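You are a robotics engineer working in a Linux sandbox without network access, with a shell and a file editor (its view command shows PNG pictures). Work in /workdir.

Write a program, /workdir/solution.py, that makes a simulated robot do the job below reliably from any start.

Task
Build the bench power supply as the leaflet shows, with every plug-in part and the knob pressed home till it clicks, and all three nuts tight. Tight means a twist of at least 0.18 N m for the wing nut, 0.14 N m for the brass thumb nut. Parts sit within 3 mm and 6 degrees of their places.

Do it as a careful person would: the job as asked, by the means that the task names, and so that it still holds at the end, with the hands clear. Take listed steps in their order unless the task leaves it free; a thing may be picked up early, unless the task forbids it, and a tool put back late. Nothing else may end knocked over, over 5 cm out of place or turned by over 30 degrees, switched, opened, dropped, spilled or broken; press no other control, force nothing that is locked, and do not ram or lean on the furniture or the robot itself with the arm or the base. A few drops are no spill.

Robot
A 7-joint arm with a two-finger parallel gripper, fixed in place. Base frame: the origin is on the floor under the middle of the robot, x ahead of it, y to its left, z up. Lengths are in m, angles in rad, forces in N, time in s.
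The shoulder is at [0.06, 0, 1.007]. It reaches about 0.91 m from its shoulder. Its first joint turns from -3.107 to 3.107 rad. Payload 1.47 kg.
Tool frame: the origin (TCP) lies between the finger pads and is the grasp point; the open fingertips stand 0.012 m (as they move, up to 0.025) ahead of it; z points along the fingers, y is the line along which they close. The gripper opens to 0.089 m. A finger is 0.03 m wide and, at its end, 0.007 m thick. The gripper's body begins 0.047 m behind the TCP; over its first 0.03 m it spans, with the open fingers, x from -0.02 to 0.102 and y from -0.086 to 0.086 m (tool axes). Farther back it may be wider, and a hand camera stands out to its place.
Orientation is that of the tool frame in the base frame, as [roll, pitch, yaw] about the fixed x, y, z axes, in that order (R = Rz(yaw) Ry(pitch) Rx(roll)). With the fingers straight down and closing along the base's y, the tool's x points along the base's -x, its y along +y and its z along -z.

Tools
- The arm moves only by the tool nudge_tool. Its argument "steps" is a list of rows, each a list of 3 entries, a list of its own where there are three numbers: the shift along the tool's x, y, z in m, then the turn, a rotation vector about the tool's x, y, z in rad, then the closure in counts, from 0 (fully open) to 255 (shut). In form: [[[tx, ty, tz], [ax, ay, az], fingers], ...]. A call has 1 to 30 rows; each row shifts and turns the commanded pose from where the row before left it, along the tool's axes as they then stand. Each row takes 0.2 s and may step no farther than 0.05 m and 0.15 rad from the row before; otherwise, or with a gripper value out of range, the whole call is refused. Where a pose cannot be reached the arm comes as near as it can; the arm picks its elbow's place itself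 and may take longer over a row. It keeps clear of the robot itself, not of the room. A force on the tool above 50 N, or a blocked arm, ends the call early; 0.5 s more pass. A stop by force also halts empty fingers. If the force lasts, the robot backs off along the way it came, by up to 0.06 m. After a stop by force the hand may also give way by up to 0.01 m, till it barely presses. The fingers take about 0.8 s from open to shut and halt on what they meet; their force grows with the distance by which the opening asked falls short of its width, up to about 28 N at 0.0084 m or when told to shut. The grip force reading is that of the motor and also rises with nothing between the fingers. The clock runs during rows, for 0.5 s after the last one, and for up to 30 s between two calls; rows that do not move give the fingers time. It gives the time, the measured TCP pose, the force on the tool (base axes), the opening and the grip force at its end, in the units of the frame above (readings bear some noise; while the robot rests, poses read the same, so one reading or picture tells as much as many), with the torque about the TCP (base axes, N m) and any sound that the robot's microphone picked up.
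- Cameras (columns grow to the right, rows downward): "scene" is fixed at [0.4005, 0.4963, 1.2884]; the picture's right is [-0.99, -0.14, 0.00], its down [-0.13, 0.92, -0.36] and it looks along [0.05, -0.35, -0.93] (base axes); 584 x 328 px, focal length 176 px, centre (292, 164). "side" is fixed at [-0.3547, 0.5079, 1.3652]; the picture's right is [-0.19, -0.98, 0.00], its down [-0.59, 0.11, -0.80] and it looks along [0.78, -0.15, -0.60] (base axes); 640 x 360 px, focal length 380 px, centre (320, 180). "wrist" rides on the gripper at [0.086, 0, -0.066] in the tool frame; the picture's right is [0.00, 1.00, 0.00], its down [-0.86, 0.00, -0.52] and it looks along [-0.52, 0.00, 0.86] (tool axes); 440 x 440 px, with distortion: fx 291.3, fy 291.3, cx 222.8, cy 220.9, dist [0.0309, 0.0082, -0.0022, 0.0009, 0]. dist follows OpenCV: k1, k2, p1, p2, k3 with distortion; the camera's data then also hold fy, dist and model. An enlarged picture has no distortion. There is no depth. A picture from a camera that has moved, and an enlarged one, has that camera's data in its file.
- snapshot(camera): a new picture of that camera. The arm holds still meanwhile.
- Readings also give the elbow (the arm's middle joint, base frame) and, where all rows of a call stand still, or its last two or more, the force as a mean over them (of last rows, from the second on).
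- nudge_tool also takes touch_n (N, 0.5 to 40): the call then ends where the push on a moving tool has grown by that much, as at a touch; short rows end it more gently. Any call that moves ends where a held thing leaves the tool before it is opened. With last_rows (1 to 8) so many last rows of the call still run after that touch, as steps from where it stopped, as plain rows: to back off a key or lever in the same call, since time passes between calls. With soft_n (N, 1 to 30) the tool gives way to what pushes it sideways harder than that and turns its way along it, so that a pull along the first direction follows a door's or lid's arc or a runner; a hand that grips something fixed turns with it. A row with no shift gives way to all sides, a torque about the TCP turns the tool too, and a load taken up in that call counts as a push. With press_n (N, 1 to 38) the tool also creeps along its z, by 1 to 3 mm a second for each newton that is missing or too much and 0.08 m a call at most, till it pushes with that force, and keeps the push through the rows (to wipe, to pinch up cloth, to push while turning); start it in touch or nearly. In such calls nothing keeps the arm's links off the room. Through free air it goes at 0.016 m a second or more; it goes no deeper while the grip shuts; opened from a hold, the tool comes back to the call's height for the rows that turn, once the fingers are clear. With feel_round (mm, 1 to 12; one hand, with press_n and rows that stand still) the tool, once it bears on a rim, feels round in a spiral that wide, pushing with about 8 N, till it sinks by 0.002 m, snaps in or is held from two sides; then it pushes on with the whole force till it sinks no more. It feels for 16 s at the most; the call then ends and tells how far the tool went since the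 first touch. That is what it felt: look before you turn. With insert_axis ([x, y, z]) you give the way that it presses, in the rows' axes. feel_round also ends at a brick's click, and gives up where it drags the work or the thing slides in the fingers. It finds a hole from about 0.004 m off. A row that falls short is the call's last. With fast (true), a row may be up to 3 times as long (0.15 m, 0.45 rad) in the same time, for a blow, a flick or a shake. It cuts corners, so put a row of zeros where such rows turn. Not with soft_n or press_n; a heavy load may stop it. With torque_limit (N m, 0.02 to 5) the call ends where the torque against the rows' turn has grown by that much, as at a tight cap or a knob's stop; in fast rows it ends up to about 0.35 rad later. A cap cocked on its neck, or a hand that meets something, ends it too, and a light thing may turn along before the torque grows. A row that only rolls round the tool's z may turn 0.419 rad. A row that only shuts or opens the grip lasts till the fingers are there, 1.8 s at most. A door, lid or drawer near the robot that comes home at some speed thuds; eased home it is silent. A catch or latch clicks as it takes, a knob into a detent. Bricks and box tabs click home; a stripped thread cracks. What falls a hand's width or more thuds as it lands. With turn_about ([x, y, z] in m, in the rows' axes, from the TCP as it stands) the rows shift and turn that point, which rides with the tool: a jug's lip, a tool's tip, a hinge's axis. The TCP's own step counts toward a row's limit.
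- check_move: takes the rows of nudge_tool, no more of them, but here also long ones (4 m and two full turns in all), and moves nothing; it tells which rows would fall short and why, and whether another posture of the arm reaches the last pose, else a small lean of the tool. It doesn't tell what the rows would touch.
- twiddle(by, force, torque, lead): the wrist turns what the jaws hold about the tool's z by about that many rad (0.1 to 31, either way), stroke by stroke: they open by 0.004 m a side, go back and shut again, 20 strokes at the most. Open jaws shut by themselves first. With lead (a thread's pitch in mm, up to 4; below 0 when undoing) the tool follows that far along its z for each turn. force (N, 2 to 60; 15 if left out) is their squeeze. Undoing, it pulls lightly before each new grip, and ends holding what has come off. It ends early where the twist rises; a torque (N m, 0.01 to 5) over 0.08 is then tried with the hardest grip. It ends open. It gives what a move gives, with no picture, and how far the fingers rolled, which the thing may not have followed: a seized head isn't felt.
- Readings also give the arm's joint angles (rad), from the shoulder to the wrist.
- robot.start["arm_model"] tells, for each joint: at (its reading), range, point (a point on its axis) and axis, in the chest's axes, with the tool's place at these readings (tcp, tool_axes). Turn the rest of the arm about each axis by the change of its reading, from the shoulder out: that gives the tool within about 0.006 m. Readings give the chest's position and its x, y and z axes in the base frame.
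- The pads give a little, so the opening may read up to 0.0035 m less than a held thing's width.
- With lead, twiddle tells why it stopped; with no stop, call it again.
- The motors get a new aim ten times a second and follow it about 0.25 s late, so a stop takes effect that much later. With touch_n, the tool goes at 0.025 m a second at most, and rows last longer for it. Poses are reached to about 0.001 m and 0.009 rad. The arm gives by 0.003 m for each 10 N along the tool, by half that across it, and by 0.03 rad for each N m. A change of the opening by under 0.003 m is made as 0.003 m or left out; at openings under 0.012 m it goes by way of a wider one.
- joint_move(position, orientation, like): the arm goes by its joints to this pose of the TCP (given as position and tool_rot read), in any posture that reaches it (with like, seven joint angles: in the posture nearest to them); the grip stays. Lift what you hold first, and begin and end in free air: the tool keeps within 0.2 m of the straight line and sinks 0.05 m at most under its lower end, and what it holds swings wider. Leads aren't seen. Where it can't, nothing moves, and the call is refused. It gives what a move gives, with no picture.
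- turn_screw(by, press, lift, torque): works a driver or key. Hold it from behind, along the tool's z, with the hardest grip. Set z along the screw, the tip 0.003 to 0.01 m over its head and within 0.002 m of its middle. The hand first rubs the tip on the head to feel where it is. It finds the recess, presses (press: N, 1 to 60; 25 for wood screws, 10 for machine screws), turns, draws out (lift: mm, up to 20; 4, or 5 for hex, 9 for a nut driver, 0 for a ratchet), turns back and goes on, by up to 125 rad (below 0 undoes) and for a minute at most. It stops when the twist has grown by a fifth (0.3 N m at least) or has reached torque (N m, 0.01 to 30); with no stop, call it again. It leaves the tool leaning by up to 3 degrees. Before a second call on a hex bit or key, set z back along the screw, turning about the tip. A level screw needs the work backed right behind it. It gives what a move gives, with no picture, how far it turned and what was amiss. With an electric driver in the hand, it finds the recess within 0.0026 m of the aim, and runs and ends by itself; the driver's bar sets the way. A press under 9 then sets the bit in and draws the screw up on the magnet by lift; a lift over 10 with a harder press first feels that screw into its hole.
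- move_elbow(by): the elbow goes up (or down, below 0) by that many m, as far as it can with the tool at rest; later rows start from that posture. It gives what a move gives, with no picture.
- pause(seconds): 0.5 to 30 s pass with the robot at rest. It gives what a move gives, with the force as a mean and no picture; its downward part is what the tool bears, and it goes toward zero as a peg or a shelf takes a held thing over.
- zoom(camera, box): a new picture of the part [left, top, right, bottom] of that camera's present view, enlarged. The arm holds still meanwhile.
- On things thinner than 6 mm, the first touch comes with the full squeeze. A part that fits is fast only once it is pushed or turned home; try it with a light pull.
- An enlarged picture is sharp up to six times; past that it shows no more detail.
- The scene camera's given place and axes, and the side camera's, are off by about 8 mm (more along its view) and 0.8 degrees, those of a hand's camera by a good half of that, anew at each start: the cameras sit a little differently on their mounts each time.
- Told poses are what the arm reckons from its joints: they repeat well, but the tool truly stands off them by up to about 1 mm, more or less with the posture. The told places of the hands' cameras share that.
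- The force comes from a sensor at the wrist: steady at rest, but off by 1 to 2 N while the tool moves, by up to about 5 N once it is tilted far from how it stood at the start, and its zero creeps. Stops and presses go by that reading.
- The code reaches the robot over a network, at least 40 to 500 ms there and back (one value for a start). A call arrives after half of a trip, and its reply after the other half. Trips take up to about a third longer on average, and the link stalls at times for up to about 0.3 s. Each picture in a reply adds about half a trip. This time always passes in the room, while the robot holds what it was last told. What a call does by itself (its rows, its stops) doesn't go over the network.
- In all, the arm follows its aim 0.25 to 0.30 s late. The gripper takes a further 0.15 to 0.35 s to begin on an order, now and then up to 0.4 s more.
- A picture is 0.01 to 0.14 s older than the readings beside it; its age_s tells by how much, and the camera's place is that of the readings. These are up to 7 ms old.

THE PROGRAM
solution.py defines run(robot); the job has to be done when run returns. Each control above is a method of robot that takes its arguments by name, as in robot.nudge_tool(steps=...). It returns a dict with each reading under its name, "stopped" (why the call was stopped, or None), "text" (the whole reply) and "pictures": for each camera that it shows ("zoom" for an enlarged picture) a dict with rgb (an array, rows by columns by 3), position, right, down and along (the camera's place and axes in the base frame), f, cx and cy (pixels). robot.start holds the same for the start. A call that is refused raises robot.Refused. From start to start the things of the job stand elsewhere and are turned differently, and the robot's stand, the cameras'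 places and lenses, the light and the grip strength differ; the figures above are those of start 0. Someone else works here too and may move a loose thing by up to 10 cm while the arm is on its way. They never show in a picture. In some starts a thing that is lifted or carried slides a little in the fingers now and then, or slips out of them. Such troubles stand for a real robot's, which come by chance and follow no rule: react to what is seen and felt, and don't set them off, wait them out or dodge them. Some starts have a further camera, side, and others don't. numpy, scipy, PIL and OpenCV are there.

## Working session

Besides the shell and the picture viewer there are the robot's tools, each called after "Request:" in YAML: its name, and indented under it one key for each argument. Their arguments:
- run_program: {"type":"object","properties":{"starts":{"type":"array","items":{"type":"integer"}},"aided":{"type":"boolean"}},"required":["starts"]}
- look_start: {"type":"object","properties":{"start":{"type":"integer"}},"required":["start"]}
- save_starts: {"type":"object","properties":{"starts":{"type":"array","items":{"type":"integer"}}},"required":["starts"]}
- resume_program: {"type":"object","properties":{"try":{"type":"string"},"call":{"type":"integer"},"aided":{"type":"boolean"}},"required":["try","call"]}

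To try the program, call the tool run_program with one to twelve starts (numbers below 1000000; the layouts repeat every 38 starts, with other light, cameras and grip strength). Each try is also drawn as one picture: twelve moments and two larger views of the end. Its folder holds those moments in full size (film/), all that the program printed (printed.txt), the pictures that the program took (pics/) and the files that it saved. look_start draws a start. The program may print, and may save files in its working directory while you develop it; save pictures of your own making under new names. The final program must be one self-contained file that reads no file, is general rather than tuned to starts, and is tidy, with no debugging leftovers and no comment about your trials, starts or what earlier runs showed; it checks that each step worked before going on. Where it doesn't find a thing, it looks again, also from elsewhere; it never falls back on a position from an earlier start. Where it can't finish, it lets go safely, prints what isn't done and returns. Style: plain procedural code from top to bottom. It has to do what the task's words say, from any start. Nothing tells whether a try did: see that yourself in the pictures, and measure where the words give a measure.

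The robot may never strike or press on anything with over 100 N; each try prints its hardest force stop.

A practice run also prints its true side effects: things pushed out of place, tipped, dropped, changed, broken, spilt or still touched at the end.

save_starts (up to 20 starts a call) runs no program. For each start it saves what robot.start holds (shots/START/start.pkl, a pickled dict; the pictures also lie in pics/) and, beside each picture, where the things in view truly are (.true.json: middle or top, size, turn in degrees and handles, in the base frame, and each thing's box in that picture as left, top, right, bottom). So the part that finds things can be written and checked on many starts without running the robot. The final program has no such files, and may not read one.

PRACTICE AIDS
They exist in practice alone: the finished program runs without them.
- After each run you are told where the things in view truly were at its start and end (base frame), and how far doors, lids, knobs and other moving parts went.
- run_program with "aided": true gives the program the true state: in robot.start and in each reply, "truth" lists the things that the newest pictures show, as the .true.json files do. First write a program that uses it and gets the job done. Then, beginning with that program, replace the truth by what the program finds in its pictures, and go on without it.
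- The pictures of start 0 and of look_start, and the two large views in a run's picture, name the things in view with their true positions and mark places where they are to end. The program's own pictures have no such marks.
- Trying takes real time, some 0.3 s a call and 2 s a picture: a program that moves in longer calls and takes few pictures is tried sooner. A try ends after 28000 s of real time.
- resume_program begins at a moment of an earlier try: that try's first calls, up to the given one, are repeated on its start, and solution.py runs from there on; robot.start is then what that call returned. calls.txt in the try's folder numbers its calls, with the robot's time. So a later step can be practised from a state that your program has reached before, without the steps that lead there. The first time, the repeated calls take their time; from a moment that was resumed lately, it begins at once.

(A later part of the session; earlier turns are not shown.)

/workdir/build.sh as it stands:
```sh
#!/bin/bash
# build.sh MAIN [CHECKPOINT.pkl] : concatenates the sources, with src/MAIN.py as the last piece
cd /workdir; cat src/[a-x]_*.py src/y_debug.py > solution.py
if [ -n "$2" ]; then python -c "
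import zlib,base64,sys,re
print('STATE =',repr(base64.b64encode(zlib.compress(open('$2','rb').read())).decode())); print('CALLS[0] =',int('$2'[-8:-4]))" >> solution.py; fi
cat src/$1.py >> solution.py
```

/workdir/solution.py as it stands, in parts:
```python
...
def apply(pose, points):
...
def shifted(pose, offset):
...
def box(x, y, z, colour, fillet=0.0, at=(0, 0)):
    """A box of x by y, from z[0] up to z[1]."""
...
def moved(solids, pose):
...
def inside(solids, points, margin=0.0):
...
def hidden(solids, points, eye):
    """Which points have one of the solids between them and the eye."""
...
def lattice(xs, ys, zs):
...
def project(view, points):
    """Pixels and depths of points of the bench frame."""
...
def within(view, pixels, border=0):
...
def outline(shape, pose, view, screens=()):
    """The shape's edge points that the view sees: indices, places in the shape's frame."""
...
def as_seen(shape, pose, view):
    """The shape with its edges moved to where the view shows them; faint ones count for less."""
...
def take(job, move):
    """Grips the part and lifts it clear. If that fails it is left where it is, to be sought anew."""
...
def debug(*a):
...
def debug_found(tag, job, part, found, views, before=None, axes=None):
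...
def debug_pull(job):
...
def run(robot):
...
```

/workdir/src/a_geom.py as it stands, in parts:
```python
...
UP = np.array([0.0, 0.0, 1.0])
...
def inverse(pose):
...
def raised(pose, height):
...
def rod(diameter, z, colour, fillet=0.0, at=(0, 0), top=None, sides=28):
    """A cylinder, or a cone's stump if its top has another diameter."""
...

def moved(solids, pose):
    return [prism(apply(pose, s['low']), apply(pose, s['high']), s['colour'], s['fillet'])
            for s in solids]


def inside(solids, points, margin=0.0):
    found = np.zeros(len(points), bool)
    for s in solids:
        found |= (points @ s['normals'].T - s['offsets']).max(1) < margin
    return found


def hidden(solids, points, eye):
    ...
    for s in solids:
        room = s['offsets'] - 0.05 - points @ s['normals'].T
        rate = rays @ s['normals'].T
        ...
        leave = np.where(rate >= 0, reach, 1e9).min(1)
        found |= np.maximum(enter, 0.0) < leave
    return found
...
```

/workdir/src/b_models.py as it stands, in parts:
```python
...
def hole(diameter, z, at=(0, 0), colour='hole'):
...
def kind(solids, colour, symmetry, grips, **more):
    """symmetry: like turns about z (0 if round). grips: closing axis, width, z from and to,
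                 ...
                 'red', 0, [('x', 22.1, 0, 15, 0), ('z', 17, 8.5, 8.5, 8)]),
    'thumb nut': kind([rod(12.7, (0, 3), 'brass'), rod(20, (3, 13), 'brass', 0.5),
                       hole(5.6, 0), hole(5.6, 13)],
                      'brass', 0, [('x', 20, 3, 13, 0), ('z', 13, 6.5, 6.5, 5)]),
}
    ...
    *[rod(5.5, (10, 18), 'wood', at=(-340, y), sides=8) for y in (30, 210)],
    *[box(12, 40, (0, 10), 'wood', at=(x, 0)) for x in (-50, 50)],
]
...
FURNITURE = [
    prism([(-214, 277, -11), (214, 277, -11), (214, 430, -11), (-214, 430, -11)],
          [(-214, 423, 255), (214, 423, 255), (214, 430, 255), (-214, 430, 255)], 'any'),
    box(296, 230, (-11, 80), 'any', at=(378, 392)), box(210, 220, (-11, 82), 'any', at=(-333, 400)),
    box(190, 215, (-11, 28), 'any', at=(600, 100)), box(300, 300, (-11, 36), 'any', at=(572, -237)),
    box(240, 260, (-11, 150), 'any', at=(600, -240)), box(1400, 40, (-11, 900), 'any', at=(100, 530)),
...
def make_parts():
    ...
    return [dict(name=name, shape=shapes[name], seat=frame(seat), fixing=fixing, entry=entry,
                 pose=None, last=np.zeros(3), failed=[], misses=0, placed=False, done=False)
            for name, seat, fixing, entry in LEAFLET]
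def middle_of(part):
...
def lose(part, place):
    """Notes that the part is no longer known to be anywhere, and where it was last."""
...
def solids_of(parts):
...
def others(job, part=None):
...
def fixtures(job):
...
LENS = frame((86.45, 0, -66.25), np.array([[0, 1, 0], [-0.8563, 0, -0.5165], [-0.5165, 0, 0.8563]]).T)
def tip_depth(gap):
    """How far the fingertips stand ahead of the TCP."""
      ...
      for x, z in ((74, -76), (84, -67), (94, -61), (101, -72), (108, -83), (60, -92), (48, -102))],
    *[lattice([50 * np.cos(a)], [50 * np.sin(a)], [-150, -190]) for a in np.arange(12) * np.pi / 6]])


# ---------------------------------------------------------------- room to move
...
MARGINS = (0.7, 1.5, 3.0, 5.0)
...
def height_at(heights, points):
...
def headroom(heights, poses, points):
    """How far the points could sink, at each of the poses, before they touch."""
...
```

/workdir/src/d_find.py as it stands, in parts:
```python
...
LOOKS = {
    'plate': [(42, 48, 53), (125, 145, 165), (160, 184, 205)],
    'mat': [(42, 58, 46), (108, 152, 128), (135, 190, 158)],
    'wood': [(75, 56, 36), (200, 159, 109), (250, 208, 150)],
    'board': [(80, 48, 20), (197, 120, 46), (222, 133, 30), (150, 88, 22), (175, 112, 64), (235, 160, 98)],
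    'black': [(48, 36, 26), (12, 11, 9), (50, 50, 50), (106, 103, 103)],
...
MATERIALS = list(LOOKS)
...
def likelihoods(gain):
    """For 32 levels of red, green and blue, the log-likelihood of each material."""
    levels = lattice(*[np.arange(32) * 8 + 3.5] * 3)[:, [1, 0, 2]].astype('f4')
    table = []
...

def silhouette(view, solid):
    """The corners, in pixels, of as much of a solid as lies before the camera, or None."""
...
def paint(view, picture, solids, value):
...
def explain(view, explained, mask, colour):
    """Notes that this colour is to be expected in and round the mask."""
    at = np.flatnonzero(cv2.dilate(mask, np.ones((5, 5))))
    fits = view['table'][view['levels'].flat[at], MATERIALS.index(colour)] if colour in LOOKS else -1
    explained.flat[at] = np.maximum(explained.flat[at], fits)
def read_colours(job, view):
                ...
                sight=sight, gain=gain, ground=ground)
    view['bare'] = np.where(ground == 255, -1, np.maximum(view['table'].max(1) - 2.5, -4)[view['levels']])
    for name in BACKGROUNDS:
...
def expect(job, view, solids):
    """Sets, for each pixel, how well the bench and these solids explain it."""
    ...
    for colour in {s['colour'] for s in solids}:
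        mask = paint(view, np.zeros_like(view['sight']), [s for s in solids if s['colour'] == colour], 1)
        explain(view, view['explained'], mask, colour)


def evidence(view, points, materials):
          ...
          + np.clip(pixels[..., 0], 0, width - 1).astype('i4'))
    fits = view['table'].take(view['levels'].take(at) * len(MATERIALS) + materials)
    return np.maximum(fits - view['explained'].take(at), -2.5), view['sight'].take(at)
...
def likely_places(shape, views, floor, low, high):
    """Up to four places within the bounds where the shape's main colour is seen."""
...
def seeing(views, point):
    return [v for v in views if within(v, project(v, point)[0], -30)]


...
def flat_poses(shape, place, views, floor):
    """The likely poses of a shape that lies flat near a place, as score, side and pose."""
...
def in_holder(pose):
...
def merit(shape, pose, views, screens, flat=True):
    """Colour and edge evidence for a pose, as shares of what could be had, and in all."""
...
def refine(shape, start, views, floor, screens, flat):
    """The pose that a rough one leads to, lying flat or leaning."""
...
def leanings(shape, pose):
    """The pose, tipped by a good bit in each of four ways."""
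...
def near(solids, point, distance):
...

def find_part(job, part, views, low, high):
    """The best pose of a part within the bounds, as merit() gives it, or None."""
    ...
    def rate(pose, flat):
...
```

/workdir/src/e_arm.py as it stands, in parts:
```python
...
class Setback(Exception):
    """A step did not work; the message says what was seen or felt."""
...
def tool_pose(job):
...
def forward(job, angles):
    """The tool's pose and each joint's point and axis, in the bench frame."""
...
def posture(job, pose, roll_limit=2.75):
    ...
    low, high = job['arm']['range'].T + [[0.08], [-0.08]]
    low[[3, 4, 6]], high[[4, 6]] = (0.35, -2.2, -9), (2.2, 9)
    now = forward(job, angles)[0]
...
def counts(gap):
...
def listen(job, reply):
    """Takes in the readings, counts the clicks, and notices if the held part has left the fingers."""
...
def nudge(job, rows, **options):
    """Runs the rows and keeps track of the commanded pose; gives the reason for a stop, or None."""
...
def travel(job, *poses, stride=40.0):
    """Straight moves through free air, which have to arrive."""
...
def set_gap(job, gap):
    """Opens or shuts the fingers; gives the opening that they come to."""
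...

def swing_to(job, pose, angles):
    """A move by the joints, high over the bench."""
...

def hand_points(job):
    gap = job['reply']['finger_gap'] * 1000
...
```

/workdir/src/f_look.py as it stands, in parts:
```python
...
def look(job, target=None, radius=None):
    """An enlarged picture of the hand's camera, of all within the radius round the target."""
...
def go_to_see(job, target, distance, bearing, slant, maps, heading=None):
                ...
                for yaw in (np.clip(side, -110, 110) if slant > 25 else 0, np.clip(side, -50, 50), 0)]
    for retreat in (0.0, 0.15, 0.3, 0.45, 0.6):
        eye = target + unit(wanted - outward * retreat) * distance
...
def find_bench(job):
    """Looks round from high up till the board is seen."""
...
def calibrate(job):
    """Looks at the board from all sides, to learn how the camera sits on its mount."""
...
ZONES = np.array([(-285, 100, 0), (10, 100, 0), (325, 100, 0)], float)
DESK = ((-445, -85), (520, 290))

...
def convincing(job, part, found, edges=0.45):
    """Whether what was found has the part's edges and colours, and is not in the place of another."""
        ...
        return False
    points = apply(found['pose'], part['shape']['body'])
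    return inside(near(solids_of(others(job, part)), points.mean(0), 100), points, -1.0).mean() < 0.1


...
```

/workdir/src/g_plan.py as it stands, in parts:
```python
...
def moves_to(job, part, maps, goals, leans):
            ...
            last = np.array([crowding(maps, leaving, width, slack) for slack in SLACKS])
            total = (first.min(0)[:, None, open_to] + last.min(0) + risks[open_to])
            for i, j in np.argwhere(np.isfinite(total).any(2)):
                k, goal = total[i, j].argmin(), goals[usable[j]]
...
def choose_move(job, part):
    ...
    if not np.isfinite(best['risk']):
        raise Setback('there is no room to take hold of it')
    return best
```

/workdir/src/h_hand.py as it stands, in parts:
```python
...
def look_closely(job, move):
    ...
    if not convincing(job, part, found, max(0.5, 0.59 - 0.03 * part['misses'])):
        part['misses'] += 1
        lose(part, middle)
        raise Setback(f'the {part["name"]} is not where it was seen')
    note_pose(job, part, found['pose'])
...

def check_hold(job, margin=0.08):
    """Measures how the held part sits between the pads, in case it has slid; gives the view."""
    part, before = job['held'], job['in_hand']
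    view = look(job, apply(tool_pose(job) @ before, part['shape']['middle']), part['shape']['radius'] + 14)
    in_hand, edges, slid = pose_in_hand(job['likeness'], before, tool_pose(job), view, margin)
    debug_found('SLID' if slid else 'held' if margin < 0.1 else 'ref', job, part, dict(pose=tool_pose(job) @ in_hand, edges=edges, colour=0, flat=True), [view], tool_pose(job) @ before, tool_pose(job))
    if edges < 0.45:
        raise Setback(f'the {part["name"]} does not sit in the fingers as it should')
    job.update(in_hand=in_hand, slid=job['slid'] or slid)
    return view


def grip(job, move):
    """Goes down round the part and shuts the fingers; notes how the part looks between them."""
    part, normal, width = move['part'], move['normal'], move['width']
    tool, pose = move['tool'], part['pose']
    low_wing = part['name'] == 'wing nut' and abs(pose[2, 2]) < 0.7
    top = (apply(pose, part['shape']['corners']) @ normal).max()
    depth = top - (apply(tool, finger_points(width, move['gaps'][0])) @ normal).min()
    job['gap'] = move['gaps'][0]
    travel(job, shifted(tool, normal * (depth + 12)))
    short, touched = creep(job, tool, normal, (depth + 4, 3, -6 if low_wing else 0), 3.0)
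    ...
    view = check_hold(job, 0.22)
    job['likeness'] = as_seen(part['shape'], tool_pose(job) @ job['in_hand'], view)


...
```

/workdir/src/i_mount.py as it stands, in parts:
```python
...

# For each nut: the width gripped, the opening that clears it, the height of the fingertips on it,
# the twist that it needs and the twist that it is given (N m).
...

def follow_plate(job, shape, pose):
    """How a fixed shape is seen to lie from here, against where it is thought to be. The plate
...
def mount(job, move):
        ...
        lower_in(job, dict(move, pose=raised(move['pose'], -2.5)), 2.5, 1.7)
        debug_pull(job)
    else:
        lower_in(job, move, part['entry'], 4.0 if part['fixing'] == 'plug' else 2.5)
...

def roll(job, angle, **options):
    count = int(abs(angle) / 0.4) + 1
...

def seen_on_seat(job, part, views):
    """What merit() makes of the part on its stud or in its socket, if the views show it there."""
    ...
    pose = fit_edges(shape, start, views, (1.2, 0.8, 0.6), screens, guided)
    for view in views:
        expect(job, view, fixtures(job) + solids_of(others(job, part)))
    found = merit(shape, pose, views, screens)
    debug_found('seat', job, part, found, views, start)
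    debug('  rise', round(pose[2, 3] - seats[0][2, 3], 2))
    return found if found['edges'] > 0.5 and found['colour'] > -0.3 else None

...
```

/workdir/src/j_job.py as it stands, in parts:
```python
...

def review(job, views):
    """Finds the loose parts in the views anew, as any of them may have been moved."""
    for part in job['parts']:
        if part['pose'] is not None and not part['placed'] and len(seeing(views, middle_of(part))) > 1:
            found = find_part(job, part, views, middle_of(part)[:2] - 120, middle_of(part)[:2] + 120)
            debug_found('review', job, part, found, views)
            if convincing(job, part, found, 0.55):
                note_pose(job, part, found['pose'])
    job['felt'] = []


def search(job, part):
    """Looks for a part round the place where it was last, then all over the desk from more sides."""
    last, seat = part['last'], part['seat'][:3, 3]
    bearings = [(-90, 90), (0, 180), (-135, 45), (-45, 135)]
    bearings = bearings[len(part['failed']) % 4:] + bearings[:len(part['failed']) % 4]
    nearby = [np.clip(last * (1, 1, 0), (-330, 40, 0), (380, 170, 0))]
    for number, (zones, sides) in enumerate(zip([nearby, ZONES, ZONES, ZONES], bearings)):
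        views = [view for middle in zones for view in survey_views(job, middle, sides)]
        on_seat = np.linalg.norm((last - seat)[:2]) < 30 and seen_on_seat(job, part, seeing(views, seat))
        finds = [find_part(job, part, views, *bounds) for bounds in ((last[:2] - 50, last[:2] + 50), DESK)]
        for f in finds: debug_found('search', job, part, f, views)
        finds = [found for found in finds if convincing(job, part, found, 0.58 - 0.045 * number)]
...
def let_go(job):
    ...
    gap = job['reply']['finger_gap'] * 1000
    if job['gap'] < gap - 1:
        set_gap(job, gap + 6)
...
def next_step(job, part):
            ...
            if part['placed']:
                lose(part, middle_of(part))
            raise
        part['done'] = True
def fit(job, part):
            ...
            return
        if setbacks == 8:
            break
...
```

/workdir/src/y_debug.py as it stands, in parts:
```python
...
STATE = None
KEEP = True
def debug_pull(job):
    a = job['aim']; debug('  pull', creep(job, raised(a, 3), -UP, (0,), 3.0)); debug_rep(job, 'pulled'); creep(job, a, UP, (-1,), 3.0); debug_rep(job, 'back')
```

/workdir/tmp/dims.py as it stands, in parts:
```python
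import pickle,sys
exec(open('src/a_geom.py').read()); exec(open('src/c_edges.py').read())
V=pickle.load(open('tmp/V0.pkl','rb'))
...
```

```bash
cd /workdir && cp -r src tmp/src_024 && cat tmp/ed.py && cat > tmp/t1.py <<'E'
from dims2 import *
cases=[]
for f in ['024_start0/v0860_close','024_start0/v0944_close','024_start4/v0512_close','024_start4/v0710_close','024_start0/v0838_close']:
    d,job,part,vs=loadv('/workdir/runs/'+f+'.pkl'); cases.append((vs,d['found']['pose']))
def build(x):
    return [rod(12.7,(0,3),'brass'),rod(x[0],(3,x[1]),'brass'),rod(x[2],(x[1],x[3]),'brass'),hole(x[4],0),hole(x[4],x[3])]
x,poses,sh=fit_dims(build,[20,12,18.8,13,5.6],cases,rounds=5)
def build2(x):
    return [rod(12.7,(0,3),'brass'),rod(x[0],(3,x[1]),'brass'),rod(x[0],(x[1],x[3]),'brass',top=x[2]),hole(x[4],0),hole(x[4],x[3])]
x2,poses2,sh2=fit_dims(build2,[19.6,12,18.6,13,5.6],cases,rounds=5)
print([p[:3,3] for p in poses])
sheet([crop(V[-1],s,p,330) for s,ps in ((sh,poses),(sh2,poses2)) for (V,_),p in zip(cases,ps)],5)
E
cd tmp && python t1.py
```

```text
def sub(f,a,b,n=1):
    s=open('/workdir/src/'+f).read(); assert s.count(a)>=1,(f,a)
    assert n!=1 or s.count(a)==1,(f,a,s.count(a)); open('/workdir/src/'+f,'w').write(s.replace(a,b))
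def between(f,a,b,new):
    s=open('/workdir/src/'+f).read(); i=s.index(a); j=s.index(b,i+1) if b else len(s)
    open('/workdir/src/'+f,'w').write(s[:i]+new+s[j:])
[19.7  11.5  18.33 12.79  5.58] [np.float64(0.87), np.float64(0.89), np.float64(0.9), np.float64(0.88), np.float64(0.83)]
[19.57 11.32 18.22 12.68  5.56] [np.float64(0.88), np.float64(0.89), np.float64(0.91), np.float64(0.9), np.float64(0.84)]
[19.53 11.21 18.2  12.6   5.56] [np.float64(0.89), np.float64(0.9), np.float64(0.91), np.float64(0.9), np.float64(0.84)]
[19.49 11.14 18.2  12.55  5.56] [np.float64(0.89), np.float64(0.89), np.float64(0.91), np.float64(0.91), np.float64(0.85)]
[19.45 11.08 18.2  12.51  5.56] [np.float64(0.88), np.float64(0.89), np.float64(0.91), np.float64(0.9), np.float64(0.84)]
[19.44 11.54 18.22 12.87  5.56] [np.float64(0.86), np.float64(0.89), np.float64(0.89), np.float64(0.89), np.float64(0.83)]
[19.4  11.34 18.19 12.72  5.56] [np.float64(0.88), np.float64(0.9), np.float64(0.89), np.float64(0.9), np.float64(0.85)]
[19.35 11.21 18.19 12.65  5.56] [np.float64(0.88), np.float64(0.9), np.float64(0.9), np.float64(0.89), np.float64(0.85)]
[19.32 11.12 18.19 12.61  5.57] [np.float64(0.87), np.float64(0.89), np.float64(0.91), np.float64(0.9), np.float64(0.85)]
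[19.3  11.05 18.21 12.59  5.57] [np.float64(0.89), np.float64(0.89), np.float64(0.9), np.float64(0.9), np.float64(0.84)]
[array([222.94,  13.99,   1.11]), array([296.15,  -2.93,   0.09]), array([204.39, -61.16, -10.76]), array([357.5 , -15.04,   0.18]), array([363.9 , 246.65,   0.61])]
```

View /workdir/tmp/t.png

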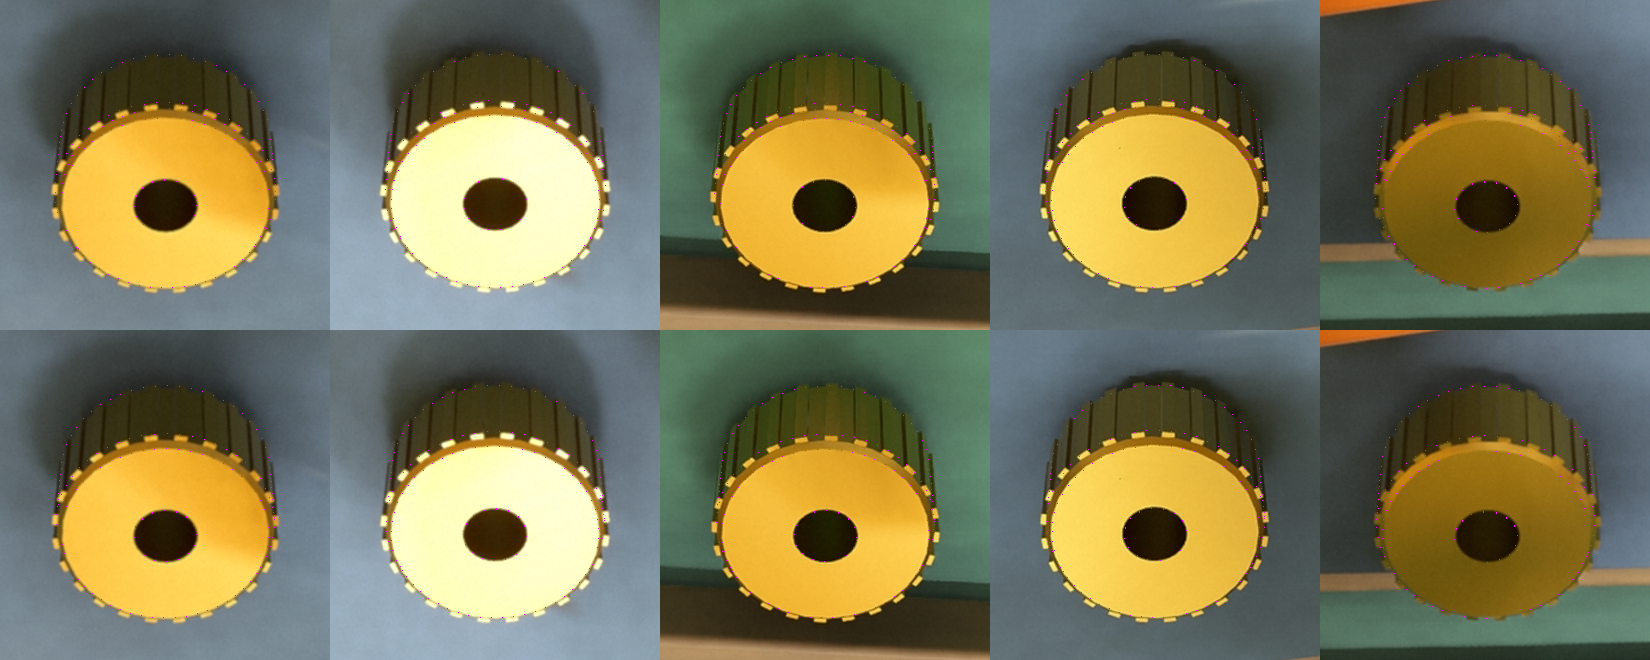

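```bash
cd /workdir/tmp && cat > e1.py <<'E'
from ed import *
sub('b_models.py',"""kind([rod(12.7, (0, 3), 'brass'), rod(20, (3, 13), 'brass', 0.5),
                       hole(5.6, 0), hole(5.6, 13)],
                      'brass', 0, [('x', 20, 3, 13, 0), ('z', 13, 6.5, 6.5, 5)]),""",
"""kind([rod(12.7, (0, 3), 'brass'), rod(19.5, (3, 11.6), 'brass'),
                       rod(19.5, (11.6, 13), 'brass', top=18.2), hole(5.6, 0), hole(5.6, 13)],
                      'brass', 0, [('x', 19.8, 3, 12, 0), ('z', 13, 6.5, 6.5, 5)]),""")
sub('b_models.py',"box(12, 40, (0, 10), 'wood', at=(x, 0))","box(24, 46, (0, 10), 'wood', at=(x, 0))")
sub('b_models.py',"failed=[], misses=0, placed","failed=[], misses=0, searches=0, placed")
sub('b_models.py',"""for a in np.arange(12) * np.pi / 6]])
""","""for a in np.arange(12) * np.pi / 6]])
SIGHT_POINTS = LENS[:3, 3] + np.linspace(0.1, 0.85, 16)[:, None] * ((0, 0, 14) - LENS[:3, 3])
""")
# planner: line of sight
sub('g_plan.py',"""            total = (first.min(0)[:, None, open_to] + last.min(0) + risks[open_to])
""","""            blind = headroom(maps[MARGINS[0]], taking[:, None, open_to], SIGHT_POINTS) < 0
            total = first.min(0)[:, None, open_to] + last.min(0) + risks[open_to] + 0.1 * blind
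""")
sub('g_plan.py',"""        raise Setback('there is no room to take hold of it')""","""        lose(part, middle_of(part))
        raise Setback('there is no room to take hold of it')""")
# finder
sub('d_find.py',"""    return [v for v in views if within(v, project(v, point)[0], -30)]""",
"""    return [v for v in views if within(v, project(v, point)[0], -30)
            and not hidden(FURNITURE, point[None], v['camera'][:3, 3])]""")
between('d_find.py',"def find_part(",None,'''def rate(job, part, pose, views, flat=True):
    """What merit() makes of the part once it has been fitted from this rough pose."""
    middle = apply(pose, part['shape']['middle'])
    screens = near(FURNITURE + fixtures(job) + solids_of(others(job, part)), middle, 45)
    return refine(part['shape'], pose, seeing(views, middle) or views, job['floor'], screens, flat)


def expect_others(job, part, views):
    for view in views:
        expect(job, view, fixtures(job) + solids_of(others(job, part)) + FURNITURE)


def find_part(job, part, views, low, high):
    """The best pose of a part within the bounds, as merit() gives it, or None."""
    shape, found = part['shape'], []
    expect_others(job, part, views)
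    for number, place in enumerate(likely_places(shape, views, job['floor'], low, high)):
        found += [(score, (number, side), pose)
                  for score, side, pose in flat_poses(shape, place, seeing(views, place) or views, job['floor'])]
    found.sort(key=lambda f: -f[0])
    chosen, tried = [], []
    for score, side, pose in found:
        if score > max(0, 0.5 * found[0][0]) and tried.count(side) < 2 and len(tried) < 9:
            chosen.append(pose)
            tried += [side] * (1 if shape['symmetry'] else 2)
    if part['pose'] is not None and seeing(views, middle_of(part)):
        chosen.append(part['pose'])
    rated = sorted((rate(job, part, pose, views) for pose in chosen), key=lambda r: -r['total'])
    for first in rated[:4]:
        if first['total'] > 0.7 * rated[0]['total'] and not (in_holder(first['pose']) and first['edges'] > 0.6):
            tipped = leanings(shape, first['pose']) if rated[0]['edges'] < 0.68 else []
            rated += [rate(job, part, pose, views, False) for pose in (first['pose'], *tipped)]
    return max(rated, key=lambda r: r['total'], default=None)
''')
# arm
sub('e_arm.py',"low[[3, 4, 6]], high[[4, 6]] = (0.35, -2.2, -9), (2.2, 9)","low[[3, 4, 6]], high[[3, 4, 6]] = (0.35, -2.2, -9), (2.8, 2.2, 9)")
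between('e_arm.py',"def swing_to(","def hand_points",'''def swing_to(job, pose, angles, splits=2):
    """A move by the joints, high over the bench; by way of its middle if the arm finds no way."""
    told = shifted(job['bench'] @ pose, -job['offset'])
    try:
        reply = job['robot'].joint_move(
            position=(told[:3, 3] / 1000).tolist(), like=angles.tolist(),
            orientation=Rotation.from_matrix(told[:3, :3]).as_euler('xyz').tolist())
    except job['robot'].Refused as refusal:
        debug('REFUSED', angles, job['reply']['joint angles'])
        if splits == 0:
            raise Setback(f'no way to the pose: {refusal}') from None
        halfway = (angles + job['reply']['joint angles']) / 2
        middle = forward(job, halfway)[0]
        middle[2, 3] = max(middle[2, 3], pose[2, 3], job['aim'][2, 3])
        swing_to(job, middle, halfway, splits - 1)
        return swing_to(job, pose, angles, splits - 1)
    listen(job, reply)
    job['aim'] = tool_pose(job) if reply['stopped'] else pose
    if reply['stopped']:
        raise Setback(f'the move was stopped: {reply["stopped"]}')


''')
sub('f_look.py',"for retreat in (0.0, 0.15, 0.3, 0.45, 0.6):","for retreat in (0.0, 0.15, -0.15, 0.3, -0.3, 0.45, 0.6):")
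sub('f_look.py',"DESK = ((-445, -85), (520, 290))","DESK = ((-445, -85), (520, 280))")
sub('f_look.py',"""    points = apply(found['pose'], part['shape']['body'])
    return inside(near(solids_of(others(job, part)), points.mean(0), 100), points, -1.0).mean() < 0.1""",
"""    points = apply(found['pose'], part['shape']['body'])
    solids = near(FURNITURE + solids_of(others(job, part)), points.mean(0), 100)
    return inside(solids, points, -1.0).mean() < 0.1 and height_at(job['ground'], points.mean(0)) < 1""")
# hand
sub('h_hand.py',"""        part['misses'] += 1
        lose(part, middle)""","""        part['misses'] += 1
        part['failed'].append(move['tool'][:3, :3])
        lose(part, middle)""")
between('h_hand.py',"def check_hold(","def grip(",'''def check_hold(job, margin=0.08):
    """Measures how the held part sits between the pads, in case it has slid. Gives the view, or
    None if other things hide most of the part."""
    part, before = job['held'], job['in_hand']
    shape, pose = part['shape'], tool_pose(job) @ before
    middle = apply(pose, shape['middle'])
    view = look(job, middle, shape['radius'] + 14)
    in_the_open = len(outline(shape, pose, view, view['screens'])[0])
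    view['screens'] += near(FURNITURE + solids_of(others(job)), (middle + view['camera'][:3, 3]) / 2, 60)
    if len(outline(shape, pose, view, view['screens'])[0]) <= 0.4 * in_the_open:
        debug('  hidden in hand')
        return None
    in_hand, edges, slid = pose_in_hand(job['likeness'], before, tool_pose(job), view, margin)
    debug_found('SLID' if slid else 'held' if margin < 0.1 else 'ref', job, part, dict(pose=tool_pose(job) @ in_hand, edges=edges, colour=0, flat=True), [view], tool_pose(job) @ before, tool_pose(job))
    if edges < 0.45:
        raise Setback(f'the {part["name"]} does not sit in the fingers as it should')
    job.update(in_hand=in_hand, slid=job['slid'] or slid)
    return view


''')
sub('h_hand.py',"""    job['likeness'] = as_seen(part['shape'], tool_pose(job) @ job['in_hand'], view)
""","""    if view:
        job['likeness'] = as_seen(part['shape'], tool_pose(job) @ job['in_hand'], view)
""")
# mount
sub('i_mount.py',"        debug_pull(job)\n","")
sub('i_mount.py',"""    for view in views:
        expect(job, view, fixtures(job) + solids_of(others(job, part)))
    found = merit""","""    expect_others(job, part, views)
    found = merit""")
sub('i_mount.py',"return found if found['edges'] > 0.5 and found['colour'] > -0.3 else None","return found if found['edges'] > (0.5 if found['colour'] > -0.3 else 0.63) else None")
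# job
between('j_job.py',"def review(","    for number, (zones",'''def review(job, views):
    """Finds the loose parts in the views anew, as any of them may have been moved."""
    for part in job['parts']:
        shown = [] if part['pose'] is None or part['placed'] else seeing(views, middle_of(part))
        if len(shown) > 1:
            expect_others(job, part, shown)
            found = rate(job, part, part['pose'], shown, False)
            if not convincing(job, part, found, 0.55):
                found = find_part(job, part, views, middle_of(part)[:2] - 120, middle_of(part)[:2] + 120)
                debug_found('review', job, part, found, views)
                if convincing(job, part, found, 0.55):
                    note_pose(job, part, found['pose'])
    job['felt'] = []


def search(job, part):
    """Looks for a part round the place where it was last, then all over the desk from more sides."""
    last, seat = part['last'], part['seat'][:3, 3]
    bearings = np.roll([(-90, 90), (0, 180), (-135, 45), (-45, 135)], -part['searches'], 0)
    part['searches'] += 1
    nearby = [np.clip(last * (1, 1, 0), (-330, 40, 0), (380, 170, 0))]
''')
sub('j_job.py',"if job['gap'] < gap - 1:","if job['gap'] < max(gap - 1, 1):")
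E
python e1.py && cd .. && ./build.sh z_dev && cat > tmp/t1.py <<'E'
from off import *
import cProfile,pstats
S.debug=lambda *a:print(*a); S.debug_found=lambda tag,job,part,f,*a:print(tag,part['name'],f and (round(f['colour'],2),round(f['edges'],2),apply(f['pose'],part['shape']['middle'])))
d,job,part,vs=loadv('/workdir/runs/024_start0/v0732_search.pkl')
print(len(vs))
def f():
    t=time.time(); r=find_part(job,part,vs,*DESK); print(time.time()-t,r['edges'],r['colour'],r['pose'][:3,3])
    t=time.time(); part['pose']=r['pose']; review(job,vs); print('review',time.time()-t)
    t=time.time(); m=choose_move(job,part); print('move',time.time()-t); print(m['purpose'],m['risk'],m['tool'][:3,0])
cProfile.run('f()','/tmp/p'); pstats.Stats('/tmp/p').sort_stats('cumtime').print_stats(32)
E
cd tmp && python t1.py | cut -c1-150 | grep -v "^$" | sed 's/\/workdir\/solution.py//'
```

```text
24
6.401663303375244 0.6653910911507764 0.5274508059621257 [363.9  247.04   0.03]
review spacer (np.float64(0.37), np.float64(0.56), array([ 19.15, 285.4 ,  15.81]))
review 6.7392237186431885
move 0.11574673652648926
mount 0.08615433298762551 [-0.02 -1.    0.  ]
Thu Dec 24 21:22:18 2026    /tmp/p
         6203805 function calls (6197853 primitive calls) in 13.257 seconds
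   Ordered by: cumulative time
   List reduced from 350 to 32 due to restriction <32>
   ncalls  tottime  percall  cumtime  percall filename:lineno(function)
        1    0.000    0.000   13.257   13.257 {built-in method builtins.exec}
        1    0.000    0.000   13.257   13.257 <string>:1(<module>)
        1    0.001    0.001   13.257   13.257 /workdir/tmp/t1.py:6(f)
        2    0.000    0.000    8.895    4.447 :889(find_part)
       18    0.018    0.001    7.322    0.407 :884(expect_others)
        1    0.001    0.001    6.739    6.739 :2027(review)
      106    0.027    0.000    5.069    0.048 :703(expect)
       39    0.004    0.000    4.367    0.112 :877(rate)
       24    0.103    0.004    3.561    0.148 :682(read_colours)
       39    0.001    0.000    3.484    0.089 :848(refine)
     2941    0.037    0.000    3.355    0.001 :89(moved)
       24    1.887    0.079    3.206    0.134 :641(likelihoods)
    18159    0.353    0.000    3.162    0.000 :62(prism)
      163    0.007    0.000    2.873    0.018 :347(solids_of)
      368    0.362    0.001    2.358    0.006 :723(colour_scores)
      329    0.009    0.000    2.266    0.007 :793(resting_scores)
   221183    2.226    0.000    2.226    0.000 {method 'reduce' of 'numpy.ufunc' objects}
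       45    0.010    0.000    2.195    0.049 :757(climb)
       39    0.008    0.000    1.618    0.041 :547(fit_edges)
     1282    0.108    0.000    1.565    0.001 :713(evidence)
      861    0.110    0.000    1.488    0.002 :496(match_edges)
      273    0.001    0.000    1.364    0.005 :850(score)
    24265    0.014    0.000    1.337    0.000 {method 'min' of 'numpy.ndarray' objects}
      861    0.163    0.000    1.092    0.001 :474(outline)
        6    0.007    0.001    0.961    0.160 :799(flat_poses)
       56    0.000    0.000    0.903    0.016 :801(score)
111663/105759    0.043    0.000    0.879    0.000 {built-in method builtins.sorted}
     2280    0.008    0.000    0.876    0.000 :668(paint)
    17801    0.011    0.000    0.858    0.000 :669(<genexpr>)
```

```bash
cd /workdir/tmp && cat > e1.py <<'E'
from ed import *
between('a_geom.py',"def moved(","def inside(",'''def moved(solids, pose):
    return [dict(s, low=apply(pose, s['low']), high=apply(pose, s['high']), normals=s['normals'] @ pose[:3, :3].T,
                 offsets=s['offsets'] + s['normals'] @ (pose[:3, 3] @ pose[:3, :3])) for s in solids]


''')
sub('a_geom.py',"found |= (points @ s['normals'].T - s['offsets']).max(1) < margin","found |= (s['normals'] @ np.transpose(points) - s['offsets'][:, None]).max(0) < margin")
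between('a_geom.py',"        room = s['offsets'] - 0.05","        found |= np.maximum(enter",'''        room = s['offsets'][:, None] - 0.05 - s['normals'] @ points.T
        rate = s['normals'] @ rays.T
        reach = room / np.where(np.abs(rate) < 1e-9, 1e-9, rate)
        enter = np.where(rate < 0, reach, 0.0).max(0)
        leave = np.where(rate >= 0, reach, 1e9).min(0)
''')
between('d_find.py',"    levels = lattice(*[np.arange(32)","def silhouette",'''    levels = lattice(*[np.arange(32) * 8 + 3.5] * 3)[:, [1, 0, 2]].T
    terms = np.vstack([levels, np.sum(levels ** 2, 0), np.ones(32 ** 3)]).astype('f4')
    table = []
    for looks in LOOKS.values():
        chain = np.vstack([np.linspace(a, b, int(np.abs(np.subtract(a, b)).max() / 9) + 2)
                           for a, b in zip(looks, looks[1:])])
        chain = np.minimum(chain * gain, 252)
        spread = 5.5 + 0.03 * chain.max(1, keepdims=True)
        factors = np.c_[-2 * chain, np.ones(len(chain)), np.sum(chain ** 2, 1)] / spread ** 2
        table.append(-0.5 * (factors.astype('f4') @ terms).min(0))
    return np.maximum(np.array(table), -8)


''')
sub('d_find.py',"view['table'][view['levels'].flat[at], MATERIALS.index(colour)]","view['table'][MATERIALS.index(colour), view['levels'].flat[at]]")
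sub('d_find.py',"view['table'].max(1) - 2.5","view['table'].max(0) - 2.5")
sub('d_find.py',"view['table'].take(view['levels'].take(at) * len(MATERIALS) + materials)","view['table'].take(view['levels'].take(at) + materials * 32 ** 3)")
sub('d_find.py',"""    for view in views:
        expect(job, view, fixtures(job) + solids_of(others(job, part)) + FURNITURE)""","""    known = fixtures(job) + solids_of(others(job, part)) + FURNITURE
    for view in views:
        expect(job, view, known)""")
sub('d_find.py',"""        mask = paint(view, np.zeros_like(view['sight']), [s for s in solids if s['colour'] == colour], 1)
        explain(view, view['explained'], mask, colour)""","""        mask = paint(view, np.zeros_like(view['sight']), [s for s in solids if s['colour'] == colour], 1)
        if mask.any():
            explain(view, view['explained'], mask, colour)""")
E
python e1.py && cd .. && ./build.sh z_dev; cd tmp && sed -i "s/sort_stats('cumtime').print_stats(32)/sort_stats('tottime').print_stats(14)/" t1.py; python t1.py | cut -c1-150 | grep -v "^$" | sed 's/\/workdir\/solution.py//'
```

```text
24
5.242401838302612 0.6653910911507764 0.5274516865540054 [363.9  247.04   0.03]
review spacer (np.float64(0.37), np.float64(0.56), array([ 19.15, 285.4 ,  15.81]))
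review 10.785250902175903
move 0.2437880039215088
mount 0.08615433298762551 [-0.02 -1.    0.  ]
Thu Dec 24 21:22:59 2026    /tmp/p
         1639268 function calls (1638800 primitive calls) in 16.274 seconds
   Ordered by: internal time
   List reduced from 349 to 14 due to restriction <14>
   ncalls  tottime  percall  cumtime  percall filename:lineno(function)
    25315    2.153    0.000    2.153    0.000 :462(project)
   132044    1.794    0.000    1.794    0.000 {method 'reduce' of 'numpy.ufunc' objects}
      368    0.935    0.003    4.694    0.013 :726(colour_scores)
     2070    0.880    0.000    1.119    0.001 :101(hidden)
    15521    0.816    0.000    1.789    0.000 :656(silhouette)
       24    0.766    0.032    1.475    0.061 :641(likelihoods)
      938    0.649    0.001    1.256    0.001 :677(explain)
      861    0.567    0.001    2.208    0.003 :474(outline)
     6714    0.464    0.000    0.464    0.000 {method 'take' of 'numpy.ndarray' objects}
      957    0.371    0.000    0.371    0.000 {method 'nonzero' of 'numpy.ndarray' objects}
     1282    0.350    0.000    2.874    0.002 :716(evidence)
      861    0.343    0.000    3.466    0.004 :496(match_edges)
     1234    0.321    0.000    0.321    0.000 {built-in method numpy._core._multiarray_umath.c_einsum}
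       24    0.297    0.012    2.153    0.090 :684(read_colours)
```

```bash
cd /workdir/tmp && uptime; ps aux --sort=-%cpu | head -4 | cut -c1-150; python t1.py | head -5 | cut -c1-150;  OMP_NUM_THREADS=1 OPENBLAS_NUM_THREADS=1 python t1.py | head -5 | cut -c1-150
```

```text
 21:23:05 up  5:28,  0 users,  load average: 0.46, 0.23, 0.29
USER       PID %CPU %MEM    VSZ   RSS TTY      STAT START   TIME COMMAND
root       677  0.4  0.0      0     0 ?        I    15:54   1:37 [kdamond.0]
root         1  0.3  0.3  66204 13840 ?        S<Ll 15:54   1:18 /process_api --firecracker-init --addr 0.0.0.0:2024 --max-ws-buffer-size 32768 --bloc
24
5.8552844524383545 0.6653910911507764 0.5274516865540054 [363.9  247.04   0.03]
review spacer (np.float64(0.37), np.float64(0.56), array([ 19.15, 285.4 ,  15.81]))
review 7.079591989517212
move 0.23325371742248535
24
6.442243814468384 0.6653910911507764 0.5274516865540054 [363.9  247.04   0.03]
review spacer (np.float64(0.37), np.float64(0.56), array([ 19.15, 285.4 ,  15.81]))
review 9.124074220657349
move 0.4291658401489258
```

```bash
cd /workdir/tmp && cat > e1.py <<'E'
from ed import *
between('i_mount.py',"# For each nut:","def follow_plate",'''# For each nut: the width gripped, the opening that clears it, the twist that it needs and the
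# twist that it is given (N m), and the angle of the steps that draw it up.
NUTS = {'wing nut': (3.0, 42.0, 0.18, 0.29, 0.1), 'thumb nut': (19.8, 25.5, 0.14, 0.2, 0.3)}


''')
between('i_mount.py',"def roll(","def seen_on_seat",'''def roll(job, angle, lift=0.0, **options):
    count = int(abs(angle) / 0.4) + 1
    row = [[0, 0, -lift / count / 1000], [0, 0, angle / count], counts(job['gap'])]
    return nudge(job, [row] * count, **options)


def grip_nut(job, part):
    """Shuts the fingers on the nut; gives the twist that was read with nothing in them."""
    width, idle = NUTS[part['name']][0], job['reply']['wrist_torque'][2]
    gap = set_gap(job, 0.0)
    if not max(width - 4.5, 1) < gap < width + 3:
        raise Setback(f'the fingers closed to {gap:.0f} mm on the {part["name"]}')
    return idle


def tighten(job, part):
    """Runs a nut down its stud, a turn to a stroke, and then draws it up by small steps. The fingers
    follow the wings down; a thumb nut is always taken from just above the panel."""
    width, clear, needed, wanted, step = NUTS[part['name']]
    winged, rise = part['shape']['symmetry'] > 0, (part['pose'] - job['board'] @ part['seat'])[2, 3]
    tool = stand_over(job, part, 10 if winged else 3.5 - rise, clear, range(0, 360, 180 if winged else 30))
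    tool = raised(tool, tip_depth(width) - tip_depth(clear))
    if creep(job, tool, UP, (4, 0), 3.0)[0] > 3:
        raise Setback(f'a finger met something at the {part["name"]}')
    debug_twiddle(job, part, clear)
    idle, twists, turned = [grip_nut(job, part)], [0.0] * 3, 0.0
    in_hand = inverse(tool_pose(job)) @ part['pose']
    while min(twists[-2:]) < wanted and turned < 75 and len(twists) < 36:
        room = job['reply']["joints allow a turn about the tool's z of"][0] - 0.25
        if room < 0.4:
            set_gap(job, clear)
            roll(job, -2 * np.pi, 0.0 if winged else (tool - job['aim'])[2, 3])
            idle.append(grip_nut(job, part))
        elif max(twists[-3:]) > 0.05:
            roll(job, step)
            twists.append(job['reply']['wrist_torque'][2] - np.mean(idle))
        else:
            turned += room
            if roll(job, room, press_n=2, torque_limit=0.11):
                twists.append(0.11)
        debug_rep(job, 'turn %.1f' % turned)
        part['pose'] = seated_pose(job, part, tool_pose(job) @ in_hand, True)
    set_gap(job, clear)
    travel(job, raised(tool_pose(job), 25), stride=8.0)
    reached = max(np.median(twists[i:i + 3]) for i in range(len(twists) - 2))
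    debug('  twists', np.array(twists), np.array(idle), round(reached, 3))
    if reached < needed + 0.015:
        raise Setback(f'the {part["name"]} took a twist of only {reached:.2f} N m')
    part['pose'] = seated_pose(job, part, part['pose'])


''')
between('y_debug.py',"def debug_pull",None,'''def debug_twiddle(job, part, clear):
    if part['name'] == 'thumb nut' and part['seat'][0, 3] < 0:
        for _ in range(2):
            listen(job, job['robot'].twiddle(by=31, force=28, torque=0.2, lead=0.2)); job['aim'] = tool_pose(job)
            debug('  TWIDDLE', job['reply']['clock'], round(time.time() - T0), tool_pose(job)[:3, 3], [l for l in job['reply']['text'].split('\\n')[7:] if not l.startswith(('chest', 'joint', 'elbow'))])
            if job['reply']['stopped']: break
''')
sub('j_job.py',"if setbacks == 8:","if setbacks == PATIENCE:")
sub('j_job.py',"def review(","PATIENCE = 8\n\n\ndef review(")
E
python e1.py && cd .. && cat > src/z_dev.py <<'E'


def run(robot):
    import traceback
    robot = Counted(robot)
    job = debug_load(robot, STATE) if STATE else new_job(robot)
    try:
        if not STATE:
            find_bench(job)
            calibrate(job)
            survey(job)
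            debug_save(job, 'survey')
        skipped = 0
        for number, part in enumerate(job['parts']):
            if not part['done'] and number in WANTED and skipped < 2 and time.time() - T0 < LIMIT:
                try:
                    fit(job, part)
                except Setback as setback:
                    print(f'Skipped: {setback}')
                    skipped += 1
                    let_go(job)
    except Setback as setback:
        print(f'Stopped: {setback}')
    except Exception:
        debug('CRASH', traceback.format_exc()); print('CRASH')
    finish(job)
    debug_save(job, 'end')
PATIENCE, LIMIT, WANTED = 4, 4200, range(20)
E
sed -i 's/^KEEP = True/KEEP = False/' src/y_debug.py; ./build.sh z_dev && python -c "import solution" && cd tmp && cat t_plan.py | head -30; df -h /workdir | tail -1; du -sh /workdir/runs
```

```text
from off import *
def lean(t): 
    return '%d%s'%(degrees_between(t[:3,2],-UP), '' if t[2,2]>-1+0.02 and False else ('h' if t[2,0]>0.05 else 'l' if t[2,0]<-0.05 else ''))
for s in map(int,sys.argv[1:]):
    job=mkjob(s); D=pickle.load(open(f'sv/{s}.pkl','rb')); job.update(D); job['floor']=floor_of(job); job['skyline']=widen(job['ground'],45)
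    P=pickle.load(open(f'sv/{s}_poses.pkl','rb'))
    for p,q in zip(job['parts'],P):
        p['pose']=q if q is not None else frame((0,0,10))
        a,b=[headroom(f,p['pose'],p['shape']['hull']) for f in job['floor']]
        if abs(a-b)<0.3 and abs(a)<4 and 'card' not in p['name']: p['pose']=raised(p['pose'],-a)
        if p['name'] in('rubber pad','clamp disc'): p['pose'][2,3]=10
    t=time.process_time(); print('start',s)
    for p in job['parts']:
        o=[]
        for k in range(5):
            t1=time.process_time()
            try: m=choose_move(job,p)
            except Setback as e: o.append('FAIL'); break
            o.append('%s%s %.2f [%s>%s w%d d%d s%s %.0fs]'%(m['purpose'],'' if m['part'] is p else ':'+m['part']['name'],m['risk'],lean(m['tool']),lean(m['end']),m['width'],m['drop'],''.join('%d'%x for x in (m['gaps']-m['width'])/2),time.process_time()-t1))
            m['part']['pose']=m['pose']
            if m['purpose']=='mount': break
        p['pose']=p['seat']; p['placed']=True
        print('  %-8s'%p['name'][:8],' | '.join(o),flush=True)
    print(time.process_time()-t)
/dev/vda        252G  3.3G   78G   5% /
1.7G	/workdir/runs
```

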